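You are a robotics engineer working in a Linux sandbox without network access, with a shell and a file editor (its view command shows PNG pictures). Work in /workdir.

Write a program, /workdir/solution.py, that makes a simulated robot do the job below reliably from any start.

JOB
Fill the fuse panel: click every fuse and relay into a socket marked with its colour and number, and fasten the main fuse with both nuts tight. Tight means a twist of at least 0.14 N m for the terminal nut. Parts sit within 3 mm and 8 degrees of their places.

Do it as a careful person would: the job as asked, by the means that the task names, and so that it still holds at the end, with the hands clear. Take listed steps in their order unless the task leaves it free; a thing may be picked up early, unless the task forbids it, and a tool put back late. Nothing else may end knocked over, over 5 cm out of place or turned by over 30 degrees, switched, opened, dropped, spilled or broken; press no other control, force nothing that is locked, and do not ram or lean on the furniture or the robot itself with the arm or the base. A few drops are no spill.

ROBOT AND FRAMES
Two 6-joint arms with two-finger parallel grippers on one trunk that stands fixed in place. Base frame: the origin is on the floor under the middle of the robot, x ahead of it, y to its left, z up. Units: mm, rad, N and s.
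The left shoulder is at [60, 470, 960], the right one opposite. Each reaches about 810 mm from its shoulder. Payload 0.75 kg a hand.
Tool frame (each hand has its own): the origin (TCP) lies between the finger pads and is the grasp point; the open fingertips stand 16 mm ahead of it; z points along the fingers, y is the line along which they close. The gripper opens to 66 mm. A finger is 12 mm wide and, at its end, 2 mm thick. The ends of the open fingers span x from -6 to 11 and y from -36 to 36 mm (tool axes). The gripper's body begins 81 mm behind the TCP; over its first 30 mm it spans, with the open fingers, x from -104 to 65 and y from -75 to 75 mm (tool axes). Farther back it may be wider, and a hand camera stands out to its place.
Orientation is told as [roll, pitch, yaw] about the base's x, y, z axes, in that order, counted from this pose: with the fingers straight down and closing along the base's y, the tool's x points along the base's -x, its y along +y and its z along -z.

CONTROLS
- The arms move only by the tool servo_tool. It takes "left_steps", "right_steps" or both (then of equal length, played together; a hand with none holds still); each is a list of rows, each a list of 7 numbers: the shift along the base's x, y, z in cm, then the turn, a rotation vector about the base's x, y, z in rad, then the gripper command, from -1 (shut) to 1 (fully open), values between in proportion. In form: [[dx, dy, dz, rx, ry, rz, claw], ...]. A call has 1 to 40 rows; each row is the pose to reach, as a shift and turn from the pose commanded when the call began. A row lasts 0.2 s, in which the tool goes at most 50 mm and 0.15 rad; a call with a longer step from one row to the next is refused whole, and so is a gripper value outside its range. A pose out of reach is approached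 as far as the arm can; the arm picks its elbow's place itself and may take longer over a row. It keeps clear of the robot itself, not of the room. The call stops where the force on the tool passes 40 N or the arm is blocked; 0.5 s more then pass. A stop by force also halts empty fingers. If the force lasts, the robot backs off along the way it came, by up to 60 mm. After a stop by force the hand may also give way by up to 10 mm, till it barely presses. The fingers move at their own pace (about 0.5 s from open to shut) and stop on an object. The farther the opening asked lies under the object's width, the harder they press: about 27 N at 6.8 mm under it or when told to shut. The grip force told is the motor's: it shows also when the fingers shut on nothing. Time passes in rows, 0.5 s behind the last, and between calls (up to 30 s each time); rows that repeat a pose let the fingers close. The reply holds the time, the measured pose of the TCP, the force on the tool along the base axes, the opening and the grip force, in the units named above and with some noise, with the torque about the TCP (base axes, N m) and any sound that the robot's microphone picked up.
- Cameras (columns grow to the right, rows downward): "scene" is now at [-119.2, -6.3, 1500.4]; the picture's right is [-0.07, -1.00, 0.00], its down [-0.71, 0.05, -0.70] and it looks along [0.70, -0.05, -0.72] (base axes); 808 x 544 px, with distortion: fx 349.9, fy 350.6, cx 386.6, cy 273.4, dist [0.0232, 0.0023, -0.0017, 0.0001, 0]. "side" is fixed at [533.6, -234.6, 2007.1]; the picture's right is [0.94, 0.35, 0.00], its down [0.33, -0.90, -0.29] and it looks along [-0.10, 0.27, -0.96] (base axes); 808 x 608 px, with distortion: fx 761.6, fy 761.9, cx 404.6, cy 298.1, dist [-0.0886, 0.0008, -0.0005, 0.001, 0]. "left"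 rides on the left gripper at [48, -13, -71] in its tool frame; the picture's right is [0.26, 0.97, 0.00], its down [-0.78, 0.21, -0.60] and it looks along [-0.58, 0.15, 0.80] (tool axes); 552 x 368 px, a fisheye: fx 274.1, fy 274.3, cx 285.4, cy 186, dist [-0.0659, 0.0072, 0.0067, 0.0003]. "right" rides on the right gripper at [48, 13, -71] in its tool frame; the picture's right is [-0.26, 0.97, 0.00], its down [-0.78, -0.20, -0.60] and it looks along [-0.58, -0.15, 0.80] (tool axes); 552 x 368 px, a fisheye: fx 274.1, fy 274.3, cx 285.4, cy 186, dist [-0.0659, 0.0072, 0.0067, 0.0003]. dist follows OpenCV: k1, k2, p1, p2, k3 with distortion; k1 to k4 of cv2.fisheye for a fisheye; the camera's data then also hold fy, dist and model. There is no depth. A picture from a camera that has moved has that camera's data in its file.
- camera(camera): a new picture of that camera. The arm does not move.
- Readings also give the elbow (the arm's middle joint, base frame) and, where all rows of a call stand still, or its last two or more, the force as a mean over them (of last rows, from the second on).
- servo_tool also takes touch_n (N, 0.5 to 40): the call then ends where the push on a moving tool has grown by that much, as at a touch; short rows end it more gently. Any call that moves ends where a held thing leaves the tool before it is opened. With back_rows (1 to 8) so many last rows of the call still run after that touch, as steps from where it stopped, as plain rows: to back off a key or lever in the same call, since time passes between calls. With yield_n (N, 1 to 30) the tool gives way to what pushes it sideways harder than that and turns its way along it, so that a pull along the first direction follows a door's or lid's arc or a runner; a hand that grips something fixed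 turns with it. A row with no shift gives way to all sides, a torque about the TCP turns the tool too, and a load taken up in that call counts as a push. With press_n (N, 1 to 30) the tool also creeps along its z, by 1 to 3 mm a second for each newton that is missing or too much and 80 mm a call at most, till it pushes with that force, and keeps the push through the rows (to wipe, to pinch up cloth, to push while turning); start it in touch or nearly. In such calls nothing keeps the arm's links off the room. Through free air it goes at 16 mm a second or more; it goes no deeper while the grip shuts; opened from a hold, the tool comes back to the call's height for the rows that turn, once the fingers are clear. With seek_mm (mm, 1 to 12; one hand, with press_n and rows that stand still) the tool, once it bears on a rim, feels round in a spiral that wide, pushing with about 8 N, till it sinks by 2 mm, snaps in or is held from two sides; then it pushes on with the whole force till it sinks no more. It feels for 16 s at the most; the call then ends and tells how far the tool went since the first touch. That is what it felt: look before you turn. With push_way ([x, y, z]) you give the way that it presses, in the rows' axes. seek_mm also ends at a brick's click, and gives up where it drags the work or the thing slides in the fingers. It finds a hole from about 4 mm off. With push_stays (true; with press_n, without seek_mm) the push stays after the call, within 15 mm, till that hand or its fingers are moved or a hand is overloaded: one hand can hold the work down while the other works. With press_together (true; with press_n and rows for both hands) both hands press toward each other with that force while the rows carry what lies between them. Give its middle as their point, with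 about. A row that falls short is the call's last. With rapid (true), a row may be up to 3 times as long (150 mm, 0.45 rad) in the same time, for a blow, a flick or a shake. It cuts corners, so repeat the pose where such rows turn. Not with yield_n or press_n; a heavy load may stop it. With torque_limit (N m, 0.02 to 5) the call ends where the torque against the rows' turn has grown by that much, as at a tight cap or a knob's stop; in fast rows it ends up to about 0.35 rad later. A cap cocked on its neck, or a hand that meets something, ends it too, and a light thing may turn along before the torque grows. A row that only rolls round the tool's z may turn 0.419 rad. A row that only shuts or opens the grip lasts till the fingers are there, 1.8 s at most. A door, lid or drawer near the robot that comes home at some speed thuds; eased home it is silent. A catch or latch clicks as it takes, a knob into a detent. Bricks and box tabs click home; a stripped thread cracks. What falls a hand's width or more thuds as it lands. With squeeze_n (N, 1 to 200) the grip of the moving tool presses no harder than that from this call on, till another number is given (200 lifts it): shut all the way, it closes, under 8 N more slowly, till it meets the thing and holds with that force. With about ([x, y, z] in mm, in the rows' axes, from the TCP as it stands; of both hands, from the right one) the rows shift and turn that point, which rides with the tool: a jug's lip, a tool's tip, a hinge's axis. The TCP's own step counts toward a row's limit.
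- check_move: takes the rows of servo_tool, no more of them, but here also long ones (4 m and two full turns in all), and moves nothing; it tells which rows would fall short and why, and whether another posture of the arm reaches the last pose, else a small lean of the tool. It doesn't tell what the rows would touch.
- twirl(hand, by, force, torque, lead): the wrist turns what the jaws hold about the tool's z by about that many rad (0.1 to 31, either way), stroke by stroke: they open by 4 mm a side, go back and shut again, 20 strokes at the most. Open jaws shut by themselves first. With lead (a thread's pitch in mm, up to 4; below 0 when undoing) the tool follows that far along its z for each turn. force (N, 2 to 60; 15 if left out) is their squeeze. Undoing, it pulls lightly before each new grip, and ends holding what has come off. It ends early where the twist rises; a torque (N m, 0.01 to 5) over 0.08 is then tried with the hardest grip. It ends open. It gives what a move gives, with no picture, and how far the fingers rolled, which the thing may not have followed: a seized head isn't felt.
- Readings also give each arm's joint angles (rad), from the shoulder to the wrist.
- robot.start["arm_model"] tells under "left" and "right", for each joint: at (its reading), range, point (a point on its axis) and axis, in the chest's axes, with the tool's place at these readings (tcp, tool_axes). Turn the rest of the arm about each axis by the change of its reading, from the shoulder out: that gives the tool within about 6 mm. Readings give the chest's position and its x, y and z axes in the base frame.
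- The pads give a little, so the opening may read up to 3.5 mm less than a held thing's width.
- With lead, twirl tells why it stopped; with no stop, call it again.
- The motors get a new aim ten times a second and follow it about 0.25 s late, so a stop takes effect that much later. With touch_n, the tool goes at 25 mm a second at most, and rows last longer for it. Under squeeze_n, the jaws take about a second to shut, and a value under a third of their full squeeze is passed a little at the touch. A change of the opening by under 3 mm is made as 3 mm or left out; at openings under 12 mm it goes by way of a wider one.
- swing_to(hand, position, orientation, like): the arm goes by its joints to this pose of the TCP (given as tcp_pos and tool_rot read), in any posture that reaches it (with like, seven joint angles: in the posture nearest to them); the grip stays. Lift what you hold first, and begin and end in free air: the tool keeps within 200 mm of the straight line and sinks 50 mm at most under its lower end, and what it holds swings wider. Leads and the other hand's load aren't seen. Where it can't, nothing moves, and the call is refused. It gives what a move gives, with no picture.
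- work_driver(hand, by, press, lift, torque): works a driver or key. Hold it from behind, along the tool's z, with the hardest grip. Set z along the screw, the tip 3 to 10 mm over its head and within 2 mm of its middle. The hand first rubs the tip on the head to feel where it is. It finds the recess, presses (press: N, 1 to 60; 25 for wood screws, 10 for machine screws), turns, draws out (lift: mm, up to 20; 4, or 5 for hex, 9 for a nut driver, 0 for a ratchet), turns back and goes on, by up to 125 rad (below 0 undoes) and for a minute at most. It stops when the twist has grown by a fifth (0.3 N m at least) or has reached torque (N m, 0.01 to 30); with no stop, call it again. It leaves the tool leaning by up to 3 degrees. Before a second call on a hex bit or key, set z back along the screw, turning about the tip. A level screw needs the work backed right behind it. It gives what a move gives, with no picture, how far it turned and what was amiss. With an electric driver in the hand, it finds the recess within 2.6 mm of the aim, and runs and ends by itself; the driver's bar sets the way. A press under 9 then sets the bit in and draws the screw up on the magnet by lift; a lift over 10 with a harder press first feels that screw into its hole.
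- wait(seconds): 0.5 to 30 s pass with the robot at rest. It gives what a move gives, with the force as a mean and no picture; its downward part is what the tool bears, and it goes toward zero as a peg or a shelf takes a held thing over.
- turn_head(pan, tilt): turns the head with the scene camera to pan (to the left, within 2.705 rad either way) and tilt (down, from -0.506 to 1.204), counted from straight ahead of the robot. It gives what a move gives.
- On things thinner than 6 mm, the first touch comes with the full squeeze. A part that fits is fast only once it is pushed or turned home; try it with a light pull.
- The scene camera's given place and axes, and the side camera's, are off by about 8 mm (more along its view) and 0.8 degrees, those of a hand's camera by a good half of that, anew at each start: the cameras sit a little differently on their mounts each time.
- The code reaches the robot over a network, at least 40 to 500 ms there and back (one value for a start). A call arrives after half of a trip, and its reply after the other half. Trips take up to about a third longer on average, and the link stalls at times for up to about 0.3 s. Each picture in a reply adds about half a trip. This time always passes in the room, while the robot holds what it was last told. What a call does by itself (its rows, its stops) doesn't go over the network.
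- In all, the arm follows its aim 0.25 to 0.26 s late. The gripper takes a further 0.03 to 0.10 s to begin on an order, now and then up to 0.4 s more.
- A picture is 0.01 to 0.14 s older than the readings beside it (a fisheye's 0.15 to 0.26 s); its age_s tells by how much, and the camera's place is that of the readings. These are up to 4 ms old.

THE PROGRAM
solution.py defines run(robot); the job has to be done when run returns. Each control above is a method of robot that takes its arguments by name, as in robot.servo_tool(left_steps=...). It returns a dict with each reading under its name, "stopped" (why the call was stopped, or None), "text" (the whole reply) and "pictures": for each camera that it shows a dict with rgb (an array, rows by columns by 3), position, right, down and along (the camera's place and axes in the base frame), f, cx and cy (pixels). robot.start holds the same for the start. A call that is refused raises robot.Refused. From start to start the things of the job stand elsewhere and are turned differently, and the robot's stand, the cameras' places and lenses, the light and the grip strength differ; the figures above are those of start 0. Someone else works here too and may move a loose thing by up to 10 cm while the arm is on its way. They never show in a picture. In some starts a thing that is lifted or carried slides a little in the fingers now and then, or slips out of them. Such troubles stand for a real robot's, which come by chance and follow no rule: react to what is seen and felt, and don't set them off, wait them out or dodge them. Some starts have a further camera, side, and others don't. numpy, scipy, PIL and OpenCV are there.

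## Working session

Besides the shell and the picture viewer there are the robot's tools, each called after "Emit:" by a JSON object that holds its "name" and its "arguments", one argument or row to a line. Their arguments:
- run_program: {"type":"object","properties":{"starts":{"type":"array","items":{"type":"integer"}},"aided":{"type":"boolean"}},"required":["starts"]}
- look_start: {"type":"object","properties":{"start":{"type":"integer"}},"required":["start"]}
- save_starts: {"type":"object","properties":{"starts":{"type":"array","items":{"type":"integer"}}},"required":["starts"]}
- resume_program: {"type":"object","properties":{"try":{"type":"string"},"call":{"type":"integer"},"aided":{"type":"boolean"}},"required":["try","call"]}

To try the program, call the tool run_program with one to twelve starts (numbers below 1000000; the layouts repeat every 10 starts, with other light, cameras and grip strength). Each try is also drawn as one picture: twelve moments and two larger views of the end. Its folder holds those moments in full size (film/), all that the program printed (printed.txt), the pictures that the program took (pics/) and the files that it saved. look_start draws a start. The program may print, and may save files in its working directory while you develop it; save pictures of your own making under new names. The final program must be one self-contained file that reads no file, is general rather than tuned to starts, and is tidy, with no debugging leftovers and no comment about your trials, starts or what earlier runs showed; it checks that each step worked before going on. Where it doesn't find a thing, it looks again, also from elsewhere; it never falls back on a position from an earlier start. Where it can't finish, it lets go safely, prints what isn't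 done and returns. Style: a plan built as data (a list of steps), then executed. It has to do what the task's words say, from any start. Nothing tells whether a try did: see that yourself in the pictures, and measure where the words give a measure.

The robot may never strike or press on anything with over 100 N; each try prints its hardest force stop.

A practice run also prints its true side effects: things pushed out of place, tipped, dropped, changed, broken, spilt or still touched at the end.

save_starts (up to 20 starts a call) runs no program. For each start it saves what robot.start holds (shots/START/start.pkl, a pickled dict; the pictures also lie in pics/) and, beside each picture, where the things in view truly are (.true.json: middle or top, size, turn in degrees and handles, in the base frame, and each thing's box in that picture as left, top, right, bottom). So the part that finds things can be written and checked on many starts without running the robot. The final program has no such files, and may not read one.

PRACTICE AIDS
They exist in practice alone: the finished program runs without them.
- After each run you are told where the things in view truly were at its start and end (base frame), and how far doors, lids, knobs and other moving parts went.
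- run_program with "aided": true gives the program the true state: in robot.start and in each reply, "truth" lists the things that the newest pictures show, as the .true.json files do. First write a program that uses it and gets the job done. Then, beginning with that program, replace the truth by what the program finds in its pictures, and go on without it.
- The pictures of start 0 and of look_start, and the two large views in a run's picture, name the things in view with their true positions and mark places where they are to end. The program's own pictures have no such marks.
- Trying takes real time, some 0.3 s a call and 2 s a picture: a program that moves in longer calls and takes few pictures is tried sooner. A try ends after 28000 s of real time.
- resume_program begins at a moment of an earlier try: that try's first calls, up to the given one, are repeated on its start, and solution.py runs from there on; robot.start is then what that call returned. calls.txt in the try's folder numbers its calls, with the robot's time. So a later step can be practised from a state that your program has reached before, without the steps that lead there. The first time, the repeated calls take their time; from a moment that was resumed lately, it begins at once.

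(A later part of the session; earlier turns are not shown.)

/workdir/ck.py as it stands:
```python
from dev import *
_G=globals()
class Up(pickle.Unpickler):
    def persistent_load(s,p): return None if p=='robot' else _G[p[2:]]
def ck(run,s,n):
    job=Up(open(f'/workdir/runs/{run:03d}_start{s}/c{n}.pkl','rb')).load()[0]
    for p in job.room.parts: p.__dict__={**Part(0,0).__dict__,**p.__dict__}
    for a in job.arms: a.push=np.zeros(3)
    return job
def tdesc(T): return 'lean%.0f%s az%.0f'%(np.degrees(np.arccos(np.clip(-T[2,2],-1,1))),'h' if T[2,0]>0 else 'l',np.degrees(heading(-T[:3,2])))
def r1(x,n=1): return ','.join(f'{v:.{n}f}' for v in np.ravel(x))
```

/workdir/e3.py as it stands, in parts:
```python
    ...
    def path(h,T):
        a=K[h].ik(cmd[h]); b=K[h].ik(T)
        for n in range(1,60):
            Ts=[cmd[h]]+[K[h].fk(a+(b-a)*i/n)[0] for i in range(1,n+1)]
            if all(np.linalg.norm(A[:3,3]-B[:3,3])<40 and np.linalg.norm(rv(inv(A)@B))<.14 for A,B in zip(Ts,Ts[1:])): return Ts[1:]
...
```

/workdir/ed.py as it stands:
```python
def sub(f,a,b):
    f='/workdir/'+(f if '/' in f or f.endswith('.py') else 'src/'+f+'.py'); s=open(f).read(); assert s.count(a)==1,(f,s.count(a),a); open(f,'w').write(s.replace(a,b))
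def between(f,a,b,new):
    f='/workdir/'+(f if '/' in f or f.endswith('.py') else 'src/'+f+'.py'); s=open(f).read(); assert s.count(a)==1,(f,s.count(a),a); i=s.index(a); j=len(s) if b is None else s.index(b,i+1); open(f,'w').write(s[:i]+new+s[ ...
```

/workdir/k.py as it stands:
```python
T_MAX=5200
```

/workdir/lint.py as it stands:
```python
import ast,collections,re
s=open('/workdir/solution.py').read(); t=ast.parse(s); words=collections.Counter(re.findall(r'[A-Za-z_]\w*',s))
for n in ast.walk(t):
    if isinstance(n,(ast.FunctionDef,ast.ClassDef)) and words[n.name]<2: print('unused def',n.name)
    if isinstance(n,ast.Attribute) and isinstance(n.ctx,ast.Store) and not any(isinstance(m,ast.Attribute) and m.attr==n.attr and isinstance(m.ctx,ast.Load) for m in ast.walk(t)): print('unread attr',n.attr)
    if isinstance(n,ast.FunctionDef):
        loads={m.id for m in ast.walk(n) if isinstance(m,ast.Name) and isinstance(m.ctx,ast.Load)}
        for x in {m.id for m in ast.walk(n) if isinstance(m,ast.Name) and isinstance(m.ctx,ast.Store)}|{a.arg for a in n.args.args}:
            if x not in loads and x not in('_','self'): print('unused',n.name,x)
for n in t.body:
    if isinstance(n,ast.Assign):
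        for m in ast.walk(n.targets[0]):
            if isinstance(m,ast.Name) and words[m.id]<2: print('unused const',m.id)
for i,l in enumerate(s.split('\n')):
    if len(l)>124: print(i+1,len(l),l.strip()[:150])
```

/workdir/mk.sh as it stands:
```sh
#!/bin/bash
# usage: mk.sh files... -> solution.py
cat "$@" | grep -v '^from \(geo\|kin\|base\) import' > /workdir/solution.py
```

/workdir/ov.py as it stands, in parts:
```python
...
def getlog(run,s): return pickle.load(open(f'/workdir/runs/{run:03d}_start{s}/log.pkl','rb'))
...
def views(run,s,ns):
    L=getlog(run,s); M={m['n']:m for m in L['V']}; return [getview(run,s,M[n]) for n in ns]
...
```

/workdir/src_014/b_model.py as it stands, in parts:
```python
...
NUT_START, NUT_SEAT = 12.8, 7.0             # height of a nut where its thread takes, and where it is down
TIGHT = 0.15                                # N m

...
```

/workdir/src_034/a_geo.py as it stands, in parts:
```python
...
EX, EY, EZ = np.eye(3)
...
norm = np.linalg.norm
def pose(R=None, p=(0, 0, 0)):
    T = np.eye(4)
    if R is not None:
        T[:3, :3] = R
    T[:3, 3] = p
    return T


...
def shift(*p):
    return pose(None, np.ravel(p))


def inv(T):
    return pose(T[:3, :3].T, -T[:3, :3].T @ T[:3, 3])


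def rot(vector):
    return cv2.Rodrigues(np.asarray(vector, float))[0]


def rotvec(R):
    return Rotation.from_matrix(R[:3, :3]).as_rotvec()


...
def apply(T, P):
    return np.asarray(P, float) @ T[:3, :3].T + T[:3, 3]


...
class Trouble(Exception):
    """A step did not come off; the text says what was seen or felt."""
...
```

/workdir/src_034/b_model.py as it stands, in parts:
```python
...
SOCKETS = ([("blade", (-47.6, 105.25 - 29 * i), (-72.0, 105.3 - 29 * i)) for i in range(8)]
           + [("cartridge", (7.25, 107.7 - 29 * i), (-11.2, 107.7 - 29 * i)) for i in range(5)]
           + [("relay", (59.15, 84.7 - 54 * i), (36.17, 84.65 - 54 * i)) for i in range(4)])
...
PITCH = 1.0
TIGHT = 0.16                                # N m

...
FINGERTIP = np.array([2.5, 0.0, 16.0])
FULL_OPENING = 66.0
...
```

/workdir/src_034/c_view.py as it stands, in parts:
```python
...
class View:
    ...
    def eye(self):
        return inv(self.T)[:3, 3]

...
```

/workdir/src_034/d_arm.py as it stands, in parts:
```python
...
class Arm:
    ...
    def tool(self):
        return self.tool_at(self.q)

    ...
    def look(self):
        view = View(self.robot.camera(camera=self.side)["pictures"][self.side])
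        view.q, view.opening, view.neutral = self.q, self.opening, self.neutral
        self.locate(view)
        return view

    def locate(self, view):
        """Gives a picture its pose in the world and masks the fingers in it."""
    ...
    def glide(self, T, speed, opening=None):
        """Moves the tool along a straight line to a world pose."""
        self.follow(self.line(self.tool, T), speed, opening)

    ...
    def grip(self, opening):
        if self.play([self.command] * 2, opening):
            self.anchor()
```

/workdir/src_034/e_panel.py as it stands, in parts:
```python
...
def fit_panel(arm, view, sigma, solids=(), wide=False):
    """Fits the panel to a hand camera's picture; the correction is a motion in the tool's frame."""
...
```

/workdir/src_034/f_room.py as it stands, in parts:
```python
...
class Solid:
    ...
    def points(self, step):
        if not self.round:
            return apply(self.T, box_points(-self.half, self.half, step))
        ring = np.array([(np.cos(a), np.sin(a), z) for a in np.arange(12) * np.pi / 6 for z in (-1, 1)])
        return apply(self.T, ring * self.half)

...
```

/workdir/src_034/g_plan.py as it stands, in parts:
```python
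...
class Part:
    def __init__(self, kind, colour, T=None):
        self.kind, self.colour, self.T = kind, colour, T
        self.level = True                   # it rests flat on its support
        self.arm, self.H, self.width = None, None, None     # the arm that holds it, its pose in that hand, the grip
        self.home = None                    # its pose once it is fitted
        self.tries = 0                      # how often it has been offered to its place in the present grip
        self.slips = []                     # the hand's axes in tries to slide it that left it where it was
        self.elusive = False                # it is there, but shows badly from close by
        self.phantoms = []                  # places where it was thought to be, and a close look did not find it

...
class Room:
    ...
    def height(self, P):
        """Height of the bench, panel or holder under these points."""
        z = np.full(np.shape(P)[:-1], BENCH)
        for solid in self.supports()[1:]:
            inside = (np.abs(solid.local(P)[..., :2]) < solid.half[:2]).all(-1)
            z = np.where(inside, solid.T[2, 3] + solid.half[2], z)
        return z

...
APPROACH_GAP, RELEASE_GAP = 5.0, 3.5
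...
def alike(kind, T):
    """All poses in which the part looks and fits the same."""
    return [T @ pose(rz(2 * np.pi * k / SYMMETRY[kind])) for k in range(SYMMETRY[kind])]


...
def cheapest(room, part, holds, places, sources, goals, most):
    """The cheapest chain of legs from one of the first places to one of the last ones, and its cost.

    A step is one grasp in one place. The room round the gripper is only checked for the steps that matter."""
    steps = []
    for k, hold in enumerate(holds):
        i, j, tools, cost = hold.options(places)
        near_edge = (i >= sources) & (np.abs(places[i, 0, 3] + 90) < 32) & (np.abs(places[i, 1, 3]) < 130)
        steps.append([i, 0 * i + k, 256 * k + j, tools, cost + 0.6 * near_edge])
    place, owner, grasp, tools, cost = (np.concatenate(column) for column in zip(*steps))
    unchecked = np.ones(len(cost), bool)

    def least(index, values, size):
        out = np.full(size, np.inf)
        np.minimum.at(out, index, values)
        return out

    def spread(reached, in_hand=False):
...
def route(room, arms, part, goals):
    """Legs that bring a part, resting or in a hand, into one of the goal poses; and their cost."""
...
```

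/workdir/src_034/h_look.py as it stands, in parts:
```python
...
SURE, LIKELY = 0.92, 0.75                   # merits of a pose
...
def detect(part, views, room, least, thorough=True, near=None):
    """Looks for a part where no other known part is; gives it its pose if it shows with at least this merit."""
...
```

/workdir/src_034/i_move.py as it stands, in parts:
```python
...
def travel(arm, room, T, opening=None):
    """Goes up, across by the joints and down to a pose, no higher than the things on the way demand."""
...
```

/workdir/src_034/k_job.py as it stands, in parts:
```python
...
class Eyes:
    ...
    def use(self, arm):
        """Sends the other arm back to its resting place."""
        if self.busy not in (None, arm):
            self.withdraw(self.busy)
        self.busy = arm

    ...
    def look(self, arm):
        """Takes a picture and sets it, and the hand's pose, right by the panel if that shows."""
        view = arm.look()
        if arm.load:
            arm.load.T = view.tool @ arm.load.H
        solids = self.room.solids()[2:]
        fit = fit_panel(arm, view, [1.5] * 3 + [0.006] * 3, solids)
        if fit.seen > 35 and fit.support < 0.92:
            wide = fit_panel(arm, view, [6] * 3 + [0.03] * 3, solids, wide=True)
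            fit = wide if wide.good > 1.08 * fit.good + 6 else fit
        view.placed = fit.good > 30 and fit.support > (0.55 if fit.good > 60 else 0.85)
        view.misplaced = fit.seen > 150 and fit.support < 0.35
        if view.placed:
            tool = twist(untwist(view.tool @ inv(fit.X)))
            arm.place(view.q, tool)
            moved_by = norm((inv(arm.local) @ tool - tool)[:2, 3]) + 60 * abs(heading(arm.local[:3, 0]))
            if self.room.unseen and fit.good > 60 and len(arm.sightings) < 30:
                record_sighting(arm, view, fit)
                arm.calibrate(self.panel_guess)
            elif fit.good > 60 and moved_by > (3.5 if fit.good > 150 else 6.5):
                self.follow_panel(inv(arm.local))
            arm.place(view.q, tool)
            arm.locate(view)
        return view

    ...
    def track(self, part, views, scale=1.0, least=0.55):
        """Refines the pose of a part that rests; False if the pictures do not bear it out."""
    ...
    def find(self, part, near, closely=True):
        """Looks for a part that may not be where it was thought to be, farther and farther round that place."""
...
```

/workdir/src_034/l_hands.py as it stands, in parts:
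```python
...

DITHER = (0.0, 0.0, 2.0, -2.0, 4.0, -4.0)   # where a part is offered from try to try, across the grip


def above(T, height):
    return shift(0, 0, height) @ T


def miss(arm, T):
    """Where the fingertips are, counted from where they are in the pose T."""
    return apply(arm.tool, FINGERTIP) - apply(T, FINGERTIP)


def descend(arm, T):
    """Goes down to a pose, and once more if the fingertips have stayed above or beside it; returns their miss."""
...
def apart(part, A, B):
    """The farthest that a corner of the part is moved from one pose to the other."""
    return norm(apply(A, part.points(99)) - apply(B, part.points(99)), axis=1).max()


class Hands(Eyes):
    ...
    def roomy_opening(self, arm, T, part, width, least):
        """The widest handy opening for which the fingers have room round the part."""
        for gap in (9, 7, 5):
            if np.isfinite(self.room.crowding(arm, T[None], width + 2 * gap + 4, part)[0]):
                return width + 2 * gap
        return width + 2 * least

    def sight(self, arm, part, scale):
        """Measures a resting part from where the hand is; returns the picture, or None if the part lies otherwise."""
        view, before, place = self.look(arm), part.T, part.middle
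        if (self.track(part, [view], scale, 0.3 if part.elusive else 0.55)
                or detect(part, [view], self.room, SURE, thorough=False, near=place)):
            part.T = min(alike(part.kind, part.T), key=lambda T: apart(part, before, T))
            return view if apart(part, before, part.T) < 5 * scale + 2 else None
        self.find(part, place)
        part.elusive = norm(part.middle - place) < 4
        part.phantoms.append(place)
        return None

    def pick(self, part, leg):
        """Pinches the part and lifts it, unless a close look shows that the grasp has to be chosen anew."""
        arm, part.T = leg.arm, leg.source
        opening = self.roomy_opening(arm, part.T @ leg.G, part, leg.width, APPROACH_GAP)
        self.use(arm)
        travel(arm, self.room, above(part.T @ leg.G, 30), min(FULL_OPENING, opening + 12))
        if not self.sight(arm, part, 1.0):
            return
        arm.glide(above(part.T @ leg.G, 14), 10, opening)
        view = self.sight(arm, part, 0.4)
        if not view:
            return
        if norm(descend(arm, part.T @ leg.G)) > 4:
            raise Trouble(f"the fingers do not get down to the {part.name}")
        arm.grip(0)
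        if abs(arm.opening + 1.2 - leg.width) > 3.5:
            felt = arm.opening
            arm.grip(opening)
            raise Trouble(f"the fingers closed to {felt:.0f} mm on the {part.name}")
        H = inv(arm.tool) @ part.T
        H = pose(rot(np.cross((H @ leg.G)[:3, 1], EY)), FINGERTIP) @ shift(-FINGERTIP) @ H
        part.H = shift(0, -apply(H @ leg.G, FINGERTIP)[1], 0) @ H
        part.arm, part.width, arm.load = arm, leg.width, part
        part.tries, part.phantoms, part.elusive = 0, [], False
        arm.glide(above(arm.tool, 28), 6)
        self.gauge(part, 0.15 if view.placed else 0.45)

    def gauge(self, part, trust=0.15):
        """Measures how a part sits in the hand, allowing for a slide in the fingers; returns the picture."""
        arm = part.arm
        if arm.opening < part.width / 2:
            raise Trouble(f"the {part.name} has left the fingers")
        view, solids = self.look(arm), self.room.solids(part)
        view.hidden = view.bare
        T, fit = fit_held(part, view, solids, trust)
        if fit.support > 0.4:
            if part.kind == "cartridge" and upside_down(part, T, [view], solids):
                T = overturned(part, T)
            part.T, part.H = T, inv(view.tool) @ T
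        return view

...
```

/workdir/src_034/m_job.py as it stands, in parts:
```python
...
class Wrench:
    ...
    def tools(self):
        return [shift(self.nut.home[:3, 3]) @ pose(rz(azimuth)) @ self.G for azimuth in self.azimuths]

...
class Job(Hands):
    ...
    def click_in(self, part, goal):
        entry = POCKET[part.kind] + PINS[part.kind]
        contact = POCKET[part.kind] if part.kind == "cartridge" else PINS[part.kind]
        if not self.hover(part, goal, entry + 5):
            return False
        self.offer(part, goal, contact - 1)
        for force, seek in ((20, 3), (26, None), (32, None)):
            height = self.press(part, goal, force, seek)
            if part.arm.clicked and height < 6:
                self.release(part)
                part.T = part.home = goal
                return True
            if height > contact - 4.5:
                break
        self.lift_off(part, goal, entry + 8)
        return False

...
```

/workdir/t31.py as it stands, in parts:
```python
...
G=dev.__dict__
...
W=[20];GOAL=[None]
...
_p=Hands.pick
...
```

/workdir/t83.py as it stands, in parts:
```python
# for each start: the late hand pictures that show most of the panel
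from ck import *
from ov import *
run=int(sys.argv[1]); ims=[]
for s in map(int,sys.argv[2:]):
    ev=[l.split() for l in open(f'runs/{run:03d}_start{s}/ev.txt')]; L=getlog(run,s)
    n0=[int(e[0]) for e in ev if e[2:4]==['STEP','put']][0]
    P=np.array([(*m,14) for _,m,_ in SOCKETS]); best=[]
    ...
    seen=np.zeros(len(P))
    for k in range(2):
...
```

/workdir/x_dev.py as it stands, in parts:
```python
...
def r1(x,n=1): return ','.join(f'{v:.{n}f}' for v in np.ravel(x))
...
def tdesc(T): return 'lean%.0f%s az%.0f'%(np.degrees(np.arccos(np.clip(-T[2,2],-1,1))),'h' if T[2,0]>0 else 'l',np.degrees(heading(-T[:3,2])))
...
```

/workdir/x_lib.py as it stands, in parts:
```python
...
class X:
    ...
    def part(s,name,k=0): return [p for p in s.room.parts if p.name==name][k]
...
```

```bash
cd /workdir && python3 - <<'E'
from ed import *
sub('g_plan','''        self.elusive = False                # it is there, but shows badly from close by
''','''        self.foiled = []                    # the hand's axes in tries to pick it up that came to nothing where it lies
''')
sub('g_plan','''        steps.append([i, 0 * i + k, 256 * k + j, tools, cost + 0.6 * near_edge])
''','''        foiled = (i < sources) * sum(np.exp(-norm(tools[:, :3, :3] - R, axis=(1, 2)) ** 2) for R in part.foiled)
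        steps.append([i, 0 * i + k, 256 * k + j, tools, cost + 0.6 * near_edge + 5 * foiled])
''')
between('l_hands','    def sight(self','    def gauge(self','''    def sight(self, arm, part, scale):
        """Measures a resting part from where the hand is; returns the picture, or None if the part lies otherwise.

        A part that is there, but has shown badly twice, is taken on a faint picture, which may then shift it little."""
        view, before, place = self.look(arm), part.T, part.middle
        if (self.track(part, [view], scale)
                or detect(part, [view], self.room, SURE, thorough=False, near=place)
                or (len(part.foiled) > 1 and self.track(part, [view], 0.4 * scale, 0.3))):
            part.T = min(alike(part.kind, part.T), key=lambda T: apart(part, before, T))
            return view if apart(part, before, part.T) < 5 * scale + 2 else None
        self.find(part, place)
        part.foiled = part.foiled + [view.tool[:3, :3]] if norm(part.middle - place) < 4 else []
        part.phantoms.append(place)
        return None

    def let_be(self, part, opening, reason):
        """Lets go of a part that has not come right into the fingers, and finds out afresh how it lies."""
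        arm, place = self.busy, part.middle
        part.foiled.append(arm.tool[:3, :3])
        arm.load = part.arm = part.H = part.T = None
        arm.grip(opening)
        arm.glide(above(arm.tool, 28), 6)
        self.find(part, place)
        raise Trouble(reason)

    def pick(self, part, leg):
        """Pinches the part and lifts it, unless a close look shows that the grasp has to be chosen anew."""
        arm, part.T = leg.arm, leg.source
        opening = self.roomy_opening(arm, part.T @ leg.G, part, leg.width, APPROACH_GAP)
        self.use(arm)
        travel(arm, self.room, above(part.T @ leg.G, 30), min(FULL_OPENING, opening + 12))
        if not self.sight(arm, part, 1.0):
            return
        arm.glide(above(part.T @ leg.G, 14), 10, opening)
        view = self.sight(arm, part, 0.4)
        if not view:
            return
        if norm(descend(arm, part.T @ leg.G)) > 4:
            raise Trouble(f"the fingers do not get down to the {part.name}")
        arm.grip(0)
        if abs(arm.opening + 1.2 - leg.width) > 3.5:
            self.let_be(part, opening, f"the fingers closed to {arm.opening:.0f} mm on the {part.name}")
        low, sunk = arm.tool, self.room.height(part.middle) - apply(part.T, part.points(99))[:, 2].min()
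        H = inv(low) @ part.T
        H = pose(rot(np.cross((H @ leg.G)[:3, 1], EY)), FINGERTIP) @ shift(-FINGERTIP) @ H
        part.H = shift(0, -apply(H @ leg.G, FINGERTIP)[1], 0) @ H
        part.arm, part.width, arm.load = arm, leg.width, part
        arm.glide(above(low, 28), 6)
        if sunk > 6 and miss(arm, low)[2] < FREE_RISE:
            arm.glide(low, 3)
            self.let_be(part, opening, f"the {part.name} sticks in its holder")
        part.tries, part.phantoms, part.foiled = 0, [], []
        self.gauge(part, 0.15 if view.placed else 0.45)

''')
sub('l_hands','''across the grip
''','''across the grip
FREE_RISE = 17.5                            # of a lift by 28 mm; the soft arm gets less far if the holder comes along
''')
sub('m_job','''            if height > contact - 4.5:
''','''            if not -7 < height < contact - 4.5:
''')
sub('b_model','TIGHT = 0.16 ','TIGHT = 0.15 ')
sub('k_job','''            fit = wide if wide.good > 1.08 * fit.good + 6 else fit
''','''            upright = (view.tool @ wide.X @ inv(view.tool))[2, 2] > np.cos(0.04)
            fit = wide if upright and wide.good > 1.08 * fit.good + 6 else fit
''')
E
./mk.sh src/*.py x_dev.py k.py; cat dev.py | head -20; cat > t87.py <<'E'
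from ck import *
from ov import views,getlog
# fresh detection of the blade in the shadow
job=ck(34,73,391); L=getlog(34,73); ns=[m['n'] for m in L['V'] if 393<m['n']<=399]
V=views(34,73,ns); p=[p for p in job.room.parts if p.name=='green blade' and p.home is None][0]
print('before',r1(p.middle),r1(p.T[:3,2],2)); T0=p.T; p.T=None
print(detect(p,V,job.room,0.82),r1(p.middle),r1(p.T[:3,2],2))
# the tilted panel fit
job=ck(34,75,max(int(os.path.basename(f)[1:-4]) for f in glob.glob('runs/034_start75/c*.pkl') if int(os.path.basename(f)[1:-4])<319))
v=views(34,75,[319])[0]; arm=job.arms[0]; arm.local=np.eye(4); arm.locate(v)
solids=job.room.solids()[2:]
f=fit_panel(arm,v,[1.5]*3+[.006]*3,solids); w=fit_panel(arm,v,[6]*3+[.03]*3,solids,wide=True)
print(f.good,f.seen,w.good,w.seen,np.degrees(np.arccos((v.tool@w.X@inv(v.tool))[2,2])))
# another grasp after a bad look
job=ck(34,71,541); p=[p for p in job.room.parts if p.name=='green cartridge'][0]; goals=alike('cartridge',shift(*SOCKETS[10][1],-11))
for k in range(3):
    legs,c=route(job.room,job.arms,p,goals); print(round(c,1),[(l.arm.side,tdesc(l.source@l.G),r1(l.target[:3,3],0)) for l in legs]); p.foiled.append((legs[0].source@legs[0].G)[:3,:3])
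p.foiled=[]; T0=p.T
for v in views(34,71,[543,551,553]):
    for sc in (1,.4,.16):
        p.T=T0; ok=job.track(p,[v],sc,0.3); print(v.n,sc,ok,r1((p.T-T0)[:3,3]),r1(np.degrees(rotvec(p.T@inv(T0)))))
E
sed -i '1i import os,glob' t87.py; python3 t87.py
```

```text
import pickle, json, glob, sys, time
for _f in sorted(glob.glob('/workdir/src/[a-y]_*.py')): exec(compile(open(_f).read(),_f,'exec'))
np.set_printoptions(suppress=True,linewidth=180)
def save(n,im): cv2.imwrite(f'/workdir/v/{n}.png',np.ascontiguousarray(np.clip(np.nan_to_num(im),0,255).astype(np.uint8)[...,::-1] if im.ndim==3 else im))
def grid(ims,n):
    ims=[np.clip(np.nan_to_num(i),0,255).astype(np.uint8) for i in ims]; h=max(i.shape[0] for i in ims); w=max(i.shape[1] for i in ims)
    ims=[np.pad(i,((0,h-i.shape[0]),(0,w-i.shape[1]),(0,0))) for i in ims]
    while len(ims)%n: ims.append(ims[0]*0)
    return np.vstack([np.hstack(ims[i:i+n]) for i in range(0,len(ims),n)])
def start(s): return pickle.load(open(f'/workdir/shots/{s}/start.pkl','rb'))
def loadpic(path):
    p=json.load(open(path+'.json')); p['rgb']=cv2.imread(path+'.png')[...,::-1].copy(); return p
class FakeRobot:
    def __init__(s,n): s.start=start(n)
def fat(d):
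    v=View.__new__(View); v.__dict__.update(d); v.raw=v.__dict__.pop("rgb")
    r,c=np.indices(v.rgb.shape[:2]); v.bare=np.hypot(c-v.c[0],r-v.c[1])>.99*v.f[0] if v.fisheye else np.zeros(r.shape,bool); v.hidden=v.bare.copy(); v.likeness={}; return v
def loadarm(s,h,state):
    a=Arm(FakeRobot(s if s<20 else s%10),h); a.__dict__.update(state); return a
def load(run,s):
before -40.4,291.7,-24.5 0.96,-0.29,-0.00
True -41.6,292.3,-24.7 -0.96,0.27,-0.00
62 88 77 88 7.384621305794256
5.2 [('left', 'lean42l az99', '7,50,-11')]
5.7 [('left', 'lean36h az99', '7,50,-11')]
6.5 [('right', 'lean27h az-171', '-16,-105,0'), ('left', 'lean18h az165', '7,50,-11')]
543 1 True 0.3,-0.0,-0.3 -0.0,-0.0,2.8
543 0.4 True 0.2,-0.0,-0.3 0.0,-0.0,0.8
543 0.16 True 0.1,0.0,-0.3 0.0,-0.0,0.1
551 1 True -1.1,5.6,-1.8 0.0,0.0,5.8
551 0.4 True 0.3,-0.2,-0.3 0.0,-0.1,1.0
551 0.16 True 0.1,0.0,-0.2 0.0,-0.1,0.0
553 1 True 0.9,-1.9,0.4 -0.0,-0.0,0.6
553 0.4 True 0.4,-0.8,0.9 0.0,0.0,0.8
553 0.16 True 0.2,-0.2,1.1 0.0,-0.1,0.6
```

```bash
cd /workdir && ./mk.sh src/*.py && python3 lint.py; ./mk.sh src/*.py x_dev.py k.py; timeout 280 python3 t31.py 1 2>&1 | tail -4; timeout 280 python3 t31.py 3 2>&1 | tail -4
```

```text
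Nut 1 is down, and holds against 0.27 N m.
Nut 2 is down, and holds against 0.26 N m.
329 MB 26 steps 1732 s 32 real {'press': 20}
Nut 1 is down, and holds against 0.20 N m.
Nut 2 is down, and holds against 0.21 N m.
221 MB 26 steps 2340 s 41 real {'press': 20, 'FIND': 2, 'DRAG': 1}
```

```bash
cd /workdir && cat t31.py | head -70
```

```text
# executor flow with fake robot and mocked vision
from t20 import *
from fake import Fake
import dev,os
s=int(sys.argv[1]); D,S,room=full(s); os.makedirs('/tmp/fk',exist_ok=True); os.chdir('/tmp/fk')
G=dev.__dict__
class F2(Fake):
    Refused=ValueError
    def servo_tool(s,**k):
        r=Fake.servo_tool(s,**k)
        for a in job.arms:
            if a.side+'_steps' in k and a.claw==-1: r[a.side+'_opening']=s.st[a.side+'_opening']=(a.load.width if a.load else W[0])-1.2; r[a.side+'_moment']=[0,0,.3*any(p.kind=='nut' and p.home is not None and p.T[2,3]<7.3 and norm(p.T[:2,3]-apply(a.tool,FINGERTIP)[:2])<9 for p in job.room.parts)]
            if 'press_n' in k and a.load:
                g=GOAL[0]@inv(a.load.H); s.T[a.side]=a.kin.forward(a.joints_for(g)); r=s.rep(); r['heard']='snap'
        return r
    def swing_to(s,**k): return s.rep()
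W=[20];GOAL=[None]
G['fit_part']=lambda kind,T,*a,**k:((shift(0,0,-.4)@T if kind=='nut' and T[2,3]>7 and len(a)>3 and a[3] is NUT_DOUBT else T),Fit(np.eye(4),np.eye(6),100,100))
G['fit_held']=lambda p,v,*a:(v.tool@p.H,Fit(np.eye(4),np.eye(6),100,100)); G['upside_down']=lambda *a:False
G['fit_panel']=lambda *a,**k:Fit(np.eye(4),np.eye(6),300,300)
Arm.lead=lambda s,q,w:0*q; Arm.learn=lambda s,w:None
_p=Hands.pick
def pk(j,p,l): W[0]=l.width; _p(j,p,l); W[0]=20
Hands.pick=pk
_q=Job.press
def pr(j,p,g,*a,**k): GOAL[0]=g; return _q(j,p,g,*a,**k)
Job.press=pr
Eyes.find=lambda j,p,n,**k:None
exec(compile(open('/workdir/x_dev.py').read(),'x_dev','exec'),G)
rb=F2(s); G['DEV'].robot=G['Rec'](rb); job=Job(G['DEV'].robot); job.room=room; job.panel_guess=D['Tp']
for a in job.arms:
    st=D['arms'][a.side]
    for k in('base','offsets','hand','mount'): setattr(a,k,getattr(st,k))
G['DEV'].done=[st[0] for _,stage in PLAN[:4] for st in stage]
def mk(r):
    job.robot=r
    for a in job.arms: a.robot=r
    return job
G['Job']=mk; G['checkpoint']=lambda j:None
G['run'](rb)
```

```bash
cd /workdir && python3 - <<'E'
s=open('t31.py').read()
s=s.replace("def pk(j,p,l): W[0]=l.width; _p(j,p,l); W[0]=20","""CNT=[0]
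def pk(j,p,l):
    CNT[0]+=1; p.keep=p.T; W[0]=l.width-8*(CNT[0]%7==2); G['FREE_RISE']=40 if CNT[0]%3==0 else 17.5
    try: _p(j,p,l)
    finally: W[0]=20""").replace("Eyes.find=lambda j,p,n,**k:None","Eyes.find=lambda j,p,n,**k:p.T is None and setattr(p,'T',p.keep)")
open('t88.py','w').write(s)
E
timeout 500 python3 t88.py 1 2>&1 | tail -4; grep -E "TROUBLE|CRASH|FAILED" /tmp/fk/ev.txt | head -20; grep -B2 -A6 "sticks" /tmp/fk/ev.txt | head -24 | cut -c1-160
```

```text
Nut 1 is down, and holds against 0.27 N m.
Nut 2 is down, and holds against 0.26 N m.
326 MB 26 steps 1879 s 33 real {'FIND': 9, 'TROUBLE': 9, 'BACKOFF': 9, 'press': 20}
22 39 TROUBLE the fingers closed to 20 mm on the orange blade
124 222 TROUBLE the fingers closed to 20 mm on the orange blade
227 410 TROUBLE the fingers closed to 13 mm on the black relay
339 646 TROUBLE the fingers closed to 3 mm on the red cartridge
351 670 TROUBLE the red cartridge sticks in its holder
395 752 TROUBLE the pink cartridge sticks in its holder
438 826 TROUBLE the fingers closed to 3 mm on the yellow cartridge
483 919 TROUBLE the pink cartridge sticks in its holder
544 1032 TROUBLE the fingers closed to 11 mm on the brass nut
351 670 FIND red cartridge 71,-175,-11
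351 670 found 71,-175,-11 0.00,0.00,1.00 True
351 670 TROUBLE the red cartridge sticks in its holder
351 670 BACKOFF op 30.0
353 672 pick red cartridge right 15 71,-175,-11 lean45h az-82 sl9 -> -16,-75,0 lean45h az-165 
355 677 track red cartridge 100/100 0.0,0.0,0.0 0.0,0.0,0.0 panel 300/300 0.0,0.0,0.0
357 679 track red cartridge 100/100 0.0,0.0,0.0 0.0,0.0,0.0 panel 300/300 0.0,0.0,0.0
359 682 grip op 13.8 F 0.1 71.0,-174.6,-4.1
361 685 gauge red cartridge 100/100 d0.0 n0 0.0,0.0,0.0 0.0,0.0,-0.0 op 13.8 panel 300/300 0.0,0.0,0.0
--
395 752 FIND pink cartridge 18,-184,-10
395 752 found 18,-184,-10 -0.00,0.00,1.00 True
395 752 TROUBLE the pink cartridge sticks in its holder
395 752 BACKOFF op 33.0
397 754 pick pink cartridge left 15 18,-184,-10 lean36l az100 sl18 -> 7,21,-11 lean36l az90 last
399 761 track pink cartridge 100/100 0.0,0.0,0.0 0.0,0.0,0.0 panel 300/300 0.0,0.0,0.0
401 763 track pink cartridge 100/100 0.0,0.0,0.0 0.0,0.0,0.0 panel 300/300 0.0,0.0,0.0
403 767 grip op 13.8 F 0.0 17.8,-183.9,-3.9
405 769 gauge pink cartridge 100/100 d0.0 n0 0.0,-0.0,-0.0 0.0,-0.0,0.0 op 13.8 panel 300/300 0.0,0.0,0.0
--
483 919 FIND pink cartridge 34,-278,-12
483 919 found 34,-278,-12 0.00,-0.00,1.00 True
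483 919 TROUBLE the pink cartridge sticks in its holder
483 919 BACKOFF op 30.0
```

Emit:
{"name": "run_program", "arguments": {
  "starts": [81,82,83,85,86,89]
}}

```text
start 81: the program ran to its end; ended at 2674 s after 1242 calls; force stops 0; side effects: none; picture: runs/035_start81/film.png
truly, at the start (base frame, mm): main fuse middle [600.0, 379.0, 821.0], turned 1.0 degrees; green blade fuse middle [363.0, 236.0, 804.0], turned 35.0 degrees; yellow blade fuse middle [522.0, 490.0, 804.0], turned 170.0 degrees; blue blade fuse middle [536.0, 434.0, 804.0], turned 33.0 degrees; orange blade fuse middle [353.0, 279.0, 804.0], turned 100.0 degrees; yellow blade fuse middle [465.0, 481.0, 804.0], turned -7.0 degrees; red blade fuse middle [625.0, 430.0, 804.0], turned -64.0 degrees; green blade fuse middle [391.0, 519.0, 804.0], turned 133.0 degrees; orange blade fuse middle [619.0, 220.0, 804.0], turned -150.0 degrees; pink cartridge fuse middle [496.0, -53.0, 819.0], turned -80.0 degrees; yellow cartridge fuse middle [566.0, -138.0, 819.0], turned -80.0 degrees; green cartridge fuse middle [451.0, -109.0, 819.0], turned -80.0 degrees; pink cartridge fuse middle [512.0, -147.0, 819.0], turned -80.0 degrees; red cartridge fuse middle [550.0, -44.0, 819.0], turned -80.0 degrees; black relay middle [459.0, -156.0, 825.0], turned -80.0 degrees; white relay middle [558.0, -91.0, 825.0], turned -80.0 degrees
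truly, at the end (base frame, mm): main fuse middle [483.0, 57.0, 840.0], turned -91.0 degrees; green blade fuse middle [430.0, 236.0, 828.0], turned -90.0 degrees; yellow blade fuse middle [430.0, 207.0, 828.0], turned -90.0 degrees; blue blade fuse middle [430.0, 178.0, 828.0], turned -90.0 degrees; orange blade fuse middle [429.0, 33.0, 828.0], turned 89.0 degrees; yellow blade fuse middle [429.0, 120.0, 828.0], turned -90.0 degrees; red blade fuse middle [429.0, 91.0, 828.0], turned -90.0 degrees; green blade fuse middle [429.0, 62.0, 828.0], turned -90.0 degrees; orange blade fuse middle [430.0, 149.0, 828.0], turned -90.0 degrees; pink cartridge fuse middle [485.0, 151.0, 832.0], turned -90.0 degrees; yellow cartridge fuse middle [485.0, 210.0, 832.0], turned -89.0 degrees; green cartridge fuse middle [485.0, 180.0, 832.0], turned -90.0 degrees; pink cartridge fuse middle [486.0, 238.0, 832.0], turned -90.0 degrees; red cartridge fuse middle [485.0, 122.0, 832.0], turned -90.0 degrees; black relay middle [536.0, 53.0, 831.0], turned 89.0 degrees; white relay middle [537.0, 161.0, 831.0], turned -90.0 degrees
Nut 1 is down, and holds against 0.17 N m.
Nut 2 is down, and holds against 0.18 N m.
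472 MB 26 steps 2674 s 3972 real {'press': 32, 'TRACKFAIL': 6, 'FIND': 4, 'LIFTOFF': 1, 'TROUBLE': 1, 'BACKOFF': 1}

start 82: the program ran to its end; ended at 2792 s after 1394 calls; force stops 0; side effects: none; picture: runs/035_start82/film.png
truly, at the start (base frame, mm): main fuse middle [575.0, 271.0, 826.0], turned -113.0 degrees; green blade fuse middle [582.0, 379.0, 804.0], turned 13.0 degrees; yellow blade fuse middle [645.0, 203.0, 804.0], turned 95.0 degrees; blue blade fuse middle [493.0, 454.0, 804.0], turned 178.0 degrees; orange blade fuse middle [509.0, 400.0, 804.0], turned -147.0 degrees; yellow blade fuse middle [637.0, 438.0, 804.0], turned -42.0 degrees; red blade fuse middle [450.0, 373.0, 804.0], turned 5.0 degrees; green blade fuse middle [662.0, 327.0, 804.0], turned 114.0 degrees; orange blade fuse middle [659.0, 143.0, 804.0], turned 50.0 degrees; pink cartridge fuse middle [497.0, -101.0, 819.0], turned -78.0 degrees; yellow cartridge fuse middle [570.0, -184.0, 819.0], turned -78.0 degrees; green cartridge fuse middle [455.0, -160.0, 819.0], turned -78.0 degrees; pink cartridge fuse middle [517.0, -195.0, 819.0], turned -78.0 degrees; red cartridge fuse middle [550.0, -90.0, 819.0], turned -78.0 degrees; black relay middle [465.0, -206.0, 825.0], turned -78.0 degrees; white relay middle [560.0, -137.0, 825.0], turned -78.0 degrees
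truly, at the end (base frame, mm): main fuse middle [533.0, 7.0, 840.0], turned -93.0 degrees; green blade fuse middle [479.0, 12.0, 828.0], turned -90.0 degrees; yellow blade fuse middle [480.0, 70.0, 828.0], turned -90.0 degrees; blue blade fuse middle [480.0, 128.0, 828.0], turned -90.0 degrees; orange blade fuse middle [479.0, -17.0, 828.0], turned -91.0 degrees; yellow blade fuse middle [480.0, 157.0, 828.0], turned -90.0 degrees; red blade fuse middle [479.0, 41.0, 828.0], turned -90.0 degrees; green blade fuse middle [480.0, 186.0, 828.0], turned -90.0 degrees; orange blade fuse middle [480.0, 99.0, 828.0], turned -90.0 degrees; pink cartridge fuse middle [535.0, 101.0, 832.0], turned -90.0 degrees; yellow cartridge fuse middle [536.0, 159.0, 832.0], turned -90.0 degrees; green cartridge fuse middle [535.0, 130.0, 832.0], turned -89.0 degrees; pink cartridge fuse middle [536.0, 188.0, 832.0], turned -90.0 degrees; red cartridge fuse middle [535.0, 72.0, 832.0], turned -90.0 degrees; black relay middle [586.0, 3.0, 831.0], turned -90.0 degrees; white relay middle [587.0, 111.0, 831.0], turned -90.0 degrees
Nut 1 is down, and holds against 0.16 N m.
Nut 2 is down, and holds against 0.17 N m.
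348 MB 26 steps 2792 s 4182 real {'TRACKFAIL': 2, 'FIND': 1, 'press': 34, 'LIFTOFF': 3, 'TROUBLE': 3, 'BACKOFF': 3}

start 83: the program ran to its end; ended at 3790 s after 1804 calls; force stops 0; side effects: none; picture: runs/035_start83/film.png
truly, at the start (base frame, mm): main fuse middle [545.0, 200.0, 826.0], turned -15.0 degrees; green blade fuse middle [544.0, 320.0, 804.0], turned 163.0 degrees; yellow blade fuse middle [456.0, 181.0, 804.0], turned -27.0 degrees; blue blade fuse middle [500.0, 318.0, 804.0], turned -25.0 degrees; orange blade fuse middle [458.0, 110.0, 804.0], turned 118.0 degrees; yellow blade fuse middle [702.0, 108.0, 804.0], turned -55.0 degrees; red blade fuse middle [553.0, 411.0, 804.0], turned -49.0 degrees; green blade fuse middle [646.0, 382.0, 804.0], turned -88.0 degrees; orange blade fuse middle [589.0, 331.0, 804.0], turned -46.0 degrees; pink cartridge fuse middle [553.0, -159.0, 819.0], turned -93.0 degrees; yellow cartridge fuse middle [602.0, -257.0, 819.0], turned -93.0 degrees; green cartridge fuse middle [497.0, -204.0, 819.0], turned -93.0 degrees; pink cartridge fuse middle [548.0, -255.0, 819.0], turned -93.0 degrees; red cartridge fuse middle [607.0, -161.0, 819.0], turned -93.0 degrees; black relay middle [494.0, -252.0, 825.0], turned -93.0 degrees; white relay middle [604.0, -209.0, 825.0], turned -93.0 degrees
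truly, at the end (base frame, mm): main fuse middle [580.0, -43.0, 840.0], turned 89.0 degrees; green blade fuse middle [530.0, 137.0, 828.0], turned -91.0 degrees; yellow blade fuse middle [527.0, 21.0, 828.0], turned -91.0 degrees; blue blade fuse middle [529.0, 79.0, 828.0], turned -91.0 degrees; orange blade fuse middle [526.0, -66.0, 828.0], turned 88.0 degrees; yellow blade fuse middle [529.0, 108.0, 828.0], turned -91.0 degrees; red blade fuse middle [527.0, -8.0, 828.0], turned -91.0 degrees; green blade fuse middle [526.0, -37.0, 828.0], turned -91.0 degrees; orange blade fuse middle [528.0, 50.0, 828.0], turned -91.0 degrees; pink cartridge fuse middle [585.0, 138.0, 832.0], turned -92.0 degrees; yellow cartridge fuse middle [585.0, 109.0, 832.0], turned -91.0 degrees; green cartridge fuse middle [584.0, 80.0, 832.0], turned -92.0 degrees; pink cartridge fuse middle [584.0, 51.0, 832.0], turned -90.0 degrees; red cartridge fuse middle [583.0, 22.0, 832.0], turned -91.0 degrees; black relay middle [633.0, -48.0, 831.0], turned -91.0 degrees; white relay middle [635.0, 60.0, 832.0], turned -91.0 degrees
Nut 1 is down, and holds against 0.34 N m.
Nut 2 is down, and holds against 0.20 N m.
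325 MB 26 steps 3790 s 5565 real {'press': 32, 'FIND': 6, 'DRAG': 5, 'TRACKFAIL': 1, 'TROUBLE': 1, 'BACKOFF': 1, 'rebase': 1}

start 85: the program ran to its end; ended at 2924 s after 1363 calls; force stops 1, the hardest at 41 N; side effects: none; picture: runs/035_start85/film.png
truly, at the start (base frame, mm): main fuse middle [663.0, 322.0, 818.0], turned -161.0 degrees; green blade fuse middle [399.0, 217.0, 804.0], turned -52.0 degrees; yellow blade fuse middle [411.0, 294.0, 804.0], turned 134.0 degrees; blue blade fuse middle [537.0, 382.0, 804.0], turned -55.0 degrees; orange blade fuse middle [640.0, 384.0, 804.0], turned 56.0 degrees; yellow blade fuse middle [446.0, 464.0, 804.0], turned -109.0 degrees; red blade fuse middle [591.0, 467.0, 804.0], turned 169.0 degrees; green blade fuse middle [461.0, 397.0, 804.0], turned 46.0 degrees; orange blade fuse middle [459.0, 226.0, 808.0], turned -90.0 degrees; pink cartridge fuse middle [497.0, -92.0, 819.0], turned -83.0 degrees; yellow cartridge fuse middle [562.0, -181.0, 819.0], turned -83.0 degrees; green cartridge fuse middle [449.0, -146.0, 819.0], turned -83.0 degrees; pink cartridge fuse middle [509.0, -187.0, 819.0], turned -83.0 degrees; red cartridge fuse middle [551.0, -85.0, 819.0], turned -83.0 degrees; black relay middle [455.0, -193.0, 825.0], turned -83.0 degrees; white relay middle [557.0, -133.0, 825.0], turned -83.0 degrees
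truly, at the end (base frame, mm): main fuse middle [531.0, 7.0, 840.0], turned 89.0 degrees; green blade fuse middle [480.0, 187.0, 828.0], turned -91.0 degrees; yellow blade fuse middle [480.0, 158.0, 828.0], turned -91.0 degrees; blue blade fuse middle [480.0, 129.0, 828.0], turned -91.0 degrees; orange blade fuse middle [480.0, 100.0, 828.0], turned -91.0 degrees; yellow blade fuse middle [479.0, 71.0, 828.0], turned -91.0 degrees; red blade fuse middle [479.0, 42.0, 829.0], turned -91.0 degrees; green blade fuse middle [479.0, 13.0, 828.0], turned -91.0 degrees; orange blade fuse middle [478.0, -16.0, 828.0], turned -91.0 degrees; pink cartridge fuse middle [535.0, 102.0, 832.0], turned -91.0 degrees; yellow cartridge fuse middle [535.0, 160.0, 832.0], turned -90.0 degrees; green cartridge fuse middle [535.0, 131.0, 832.0], turned -90.0 degrees; pink cartridge fuse middle [536.0, 189.0, 832.0], turned -90.0 degrees; red cartridge fuse middle [535.0, 73.0, 832.0], turned -90.0 degrees; black relay middle [586.0, 3.0, 832.0], turned -90.0 degrees; white relay middle [587.0, 111.0, 831.0], turned -91.0 degrees
Nut 1 is down, and holds against 0.21 N m.
Nut 2 is down, and holds against 0.20 N m.
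406 MB 26 steps 2924 s 4020 real {'press': 31, 'STOP': 1, 'LIFTOFF': 2, 'TROUBLE': 2, 'BACKOFF': 2}

start 86: the program ran to its end; ended at 2923 s after 1252 calls; force stops 0; side effects: none; picture: runs/035_start86/film.png
truly, at the start (base frame, mm): main fuse middle [618.0, 217.0, 807.0], turned 75.0 degrees; green blade fuse middle [499.0, 421.0, 804.0], turned 162.0 degrees; yellow blade fuse middle [357.0, 292.0, 804.0], turned 136.0 degrees; blue blade fuse middle [578.0, 464.0, 804.0], turned -89.0 degrees; orange blade fuse middle [524.0, 475.0, 804.0], turned -14.0 degrees; yellow blade fuse middle [438.0, 420.0, 804.0], turned 57.0 degrees; red blade fuse middle [379.0, 488.0, 804.0], turned -95.0 degrees; green blade fuse middle [563.0, 420.0, 804.0], turned 165.0 degrees; orange blade fuse middle [359.0, 192.0, 804.0], turned -66.0 degrees; pink cartridge fuse middle [508.0, -53.0, 819.0], turned -82.0 degrees; yellow cartridge fuse middle [575.0, -140.0, 819.0], turned -82.0 degrees; green cartridge fuse middle [461.0, -108.0, 819.0], turned -82.0 degrees; pink cartridge fuse middle [521.0, -148.0, 819.0], turned -82.0 degrees; red cartridge fuse middle [561.0, -45.0, 819.0], turned -82.0 degrees; black relay middle [468.0, -155.0, 825.0], turned -82.0 degrees; white relay middle [568.0, -93.0, 825.0], turned -82.0 degrees
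truly, at the end (base frame, mm): main fuse middle [481.0, 57.0, 840.0], turned 90.0 degrees; green blade fuse middle [428.0, 63.0, 828.0], turned -91.0 degrees; yellow blade fuse middle [430.0, 208.0, 828.0], turned -90.0 degrees; blue blade fuse middle [430.0, 179.0, 828.0], turned -90.0 degrees; orange blade fuse middle [428.0, 34.0, 828.0], turned -90.0 degrees; yellow blade fuse middle [429.0, 121.0, 828.0], turned -91.0 degrees; red blade fuse middle [429.0, 92.0, 828.0], turned -91.0 degrees; green blade fuse middle [430.0, 237.0, 828.0], turned -91.0 degrees; orange blade fuse middle [429.0, 150.0, 828.0], turned -91.0 degrees; pink cartridge fuse middle [485.0, 152.0, 832.0], turned -91.0 degrees; yellow cartridge fuse middle [485.0, 210.0, 832.0], turned -90.0 degrees; green cartridge fuse middle [485.0, 181.0, 832.0], turned -90.0 degrees; pink cartridge fuse middle [486.0, 239.0, 832.0], turned -90.0 degrees; red cartridge fuse middle [485.0, 123.0, 832.0], turned -90.0 degrees; black relay middle [537.0, 215.0, 832.0], turned -90.0 degrees; white relay middle [537.0, 161.0, 831.0], turned -90.0 degrees
Nut 1 is down, and holds against 0.15 N m.
Nut 2 is down, and holds against 0.29 N m.
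401 MB 26 steps 2923 s 4233 real {'TRACKFAIL': 3, 'FIND': 4, 'press': 32, 'STOP': 1, 'TROUBLE': 3, 'BACKOFF': 3, 'DRAG': 1, 'LIFTOFF': 1}

start 89: the program ran to its end; ended at 2756 s after 1247 calls; force stops 0; side effects: none; picture: runs/035_start89/film.png
truly, at the start (base frame, mm): main fuse middle [514.0, 346.0, 826.0], turned 3.0 degrees; green blade fuse middle [485.0, 527.0, 804.0], turned -23.0 degrees; yellow blade fuse middle [609.0, 214.0, 804.0], turned 148.0 degrees; blue blade fuse middle [620.0, 405.0, 804.0], turned -65.0 degrees; orange blade fuse middle [598.0, 272.0, 804.0], turned -171.0 degrees; yellow blade fuse middle [348.0, 386.0, 804.0], turned -5.0 degrees; red blade fuse middle [384.0, 447.0, 804.0], turned -107.0 degrees; green blade fuse middle [488.0, 466.0, 804.0], turned 30.0 degrees; orange blade fuse middle [549.0, 435.0, 804.0], turned -161.0 degrees; pink cartridge fuse middle [493.0, -55.0, 819.0], turned -85.0 degrees; yellow cartridge fuse middle [555.0, -146.0, 819.0], turned -85.0 degrees; green cartridge fuse middle [443.0, -108.0, 819.0], turned -85.0 degrees; pink cartridge fuse middle [502.0, -151.0, 819.0], turned -85.0 degrees; red cartridge fuse middle [547.0, -50.0, 819.0], turned -85.0 degrees; black relay middle [448.0, -155.0, 825.0], turned -85.0 degrees; white relay middle [551.0, -98.0, 825.0], turned -85.0 degrees
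truly, at the end (base frame, mm): main fuse middle [482.0, 57.0, 840.0], turned 90.0 degrees; green blade fuse middle [429.0, 62.0, 828.0], turned -91.0 degrees; yellow blade fuse middle [430.0, 207.0, 828.0], turned -90.0 degrees; blue blade fuse middle [431.0, 178.0, 828.0], turned -90.0 degrees; orange blade fuse middle [430.0, 149.0, 828.0], turned -90.0 degrees; yellow blade fuse middle [429.0, 120.0, 828.0], turned -90.0 degrees; red blade fuse middle [429.0, 91.0, 828.0], turned -90.0 degrees; green blade fuse middle [431.0, 236.0, 828.0], turned -90.0 degrees; orange blade fuse middle [429.0, 33.0, 828.0], turned 91.0 degrees; pink cartridge fuse middle [485.0, 152.0, 832.0], turned -89.0 degrees; yellow cartridge fuse middle [485.0, 209.0, 832.0], turned -90.0 degrees; green cartridge fuse middle [485.0, 181.0, 832.0], turned -90.0 degrees; pink cartridge fuse middle [486.0, 238.0, 832.0], turned -90.0 degrees; red cartridge fuse middle [485.0, 122.0, 832.0], turned -90.0 degrees; black relay middle [536.0, 53.0, 831.0], turned 89.0 degrees; white relay middle [537.0, 161.0, 832.0], turned -90.0 degrees
Nut 1 is down, and holds against 0.19 N m.
Nut 2 is down, and holds against 0.29 N m.
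436 MB 26 steps 2755 s 3735 real {'press': 24, 'FIND': 2, 'TROUBLE': 3, 'BACKOFF': 3, 'TRACKFAIL': 1}
```

```bash
cd /workdir && grep -E "STOP|TROUBLE|DRAG|dragged|dragplan|HEARD (thud|crack)" runs/035_start8*/ev.txt | sed 's#runs/035_start##; s#/ev.txt##' | cut -c1-170; python3 t82.py 35:81 35:82 35:83 35:85 35:86 35:89; cp v/o.png v/nuts35.png; python3 t83.py 35 81 82 83 85 86 89
```

```text
81:604 1520 TROUBLE the fingers do not get down to the pink cartridge
82:485 1164 TROUBLE the fingers do not get down to the red cartridge
82:566 1336 TROUBLE the fingers do not get down to the green cartridge
82:696 1625 TROUBLE the fingers do not get down to the brass nut
83:327 876 DRAG yellow blade 126,72,-25
83:327 876 dragplan 13.8 lean44l az147 35,197,0 12 sl0
83:327 876 dragplan 12.2 lean42l az163 35,197,0 66.0 sl1
83:351 950 dragged 127,85,-24
83:351 950 DRAG yellow blade 127,85,-24
83:351 950 dragplan 9.5 lean43l az141 31,177,0 12 sl1
83:351 950 dragplan 10.7 lean50l az124 31,177,0 66.0 sl3
83:379 1020 dragged 141,164,-25
83:379 1020 DRAG yellow blade 141,164,-25
83:379 1020 dragplan 4.3 lean42l az156 -14,129,0 12 sl17
83:379 1020 dragplan 4.2 lean41l az160 -14,129,0 66.0 sl17
83:409 1098 dragged 134,248,-25
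83:409 1098 DRAG yellow blade 134,248,-25
83:409 1098 dragplan 2.4 lean32l az168 -12,49,0 12 sl22
83:409 1098 dragplan 2.5 lean29h az-179 -12,49,0 66.0 sl23
83:429 1165 dragged 132,261,-25
83:429 1165 DRAG yellow blade 132,261,-25
83:429 1165 dragplan 2.1 lean30l az169 -15,37,0 12 sl24
83:429 1165 dragplan 2.1 lean27h az-176 -15,37,0 66.0 sl21
83:451 1232 dragged 116,298,-25
83:578 1521 TROUBLE the fingers do not get down to the white relay
85:336 868 STOP stopped in row 15 (left hand): the force on the tool passed its limit at 41 N (the readings are from after the stop); the commanded pose is now the measur
85:451 1119 TROUBLE the fingers do not get down to the black relay
85:592 1436 TROUBLE the fingers do not get down to the yellow cartridge
86:144 439 STOP stopped in row 8 (left hand): the held thing left the tool; the commanded pose is now the measured one
86:145 440 TROUBLE the left arm was stopped: stopped in row 8 (left hand): the held thing left the tool; the commanded pose is now the measured one
86:159 481 DRAG green blade 44,293,-25
86:159 481 dragplan 0.4 lean17l az-176 -2,20,0 12 sl46
86:159 481 dragplan 0.4 lean17l az141 -2,20,0 66.0 sl69
86:179 547 dragged 41,312,-25
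86:445 1225 TROUBLE the fingers do not get down to the black relay
86:559 1498 TROUBLE the fingers do not get down to the yellow cartridge
89:273 716 TROUBLE the fingers closed to 21 mm on the blue blade
89:467 1194 TROUBLE the fingers do not get down to the red cartridge
89:551 1380 TROUBLE the fingers do not get down to the yellow cartridge
```

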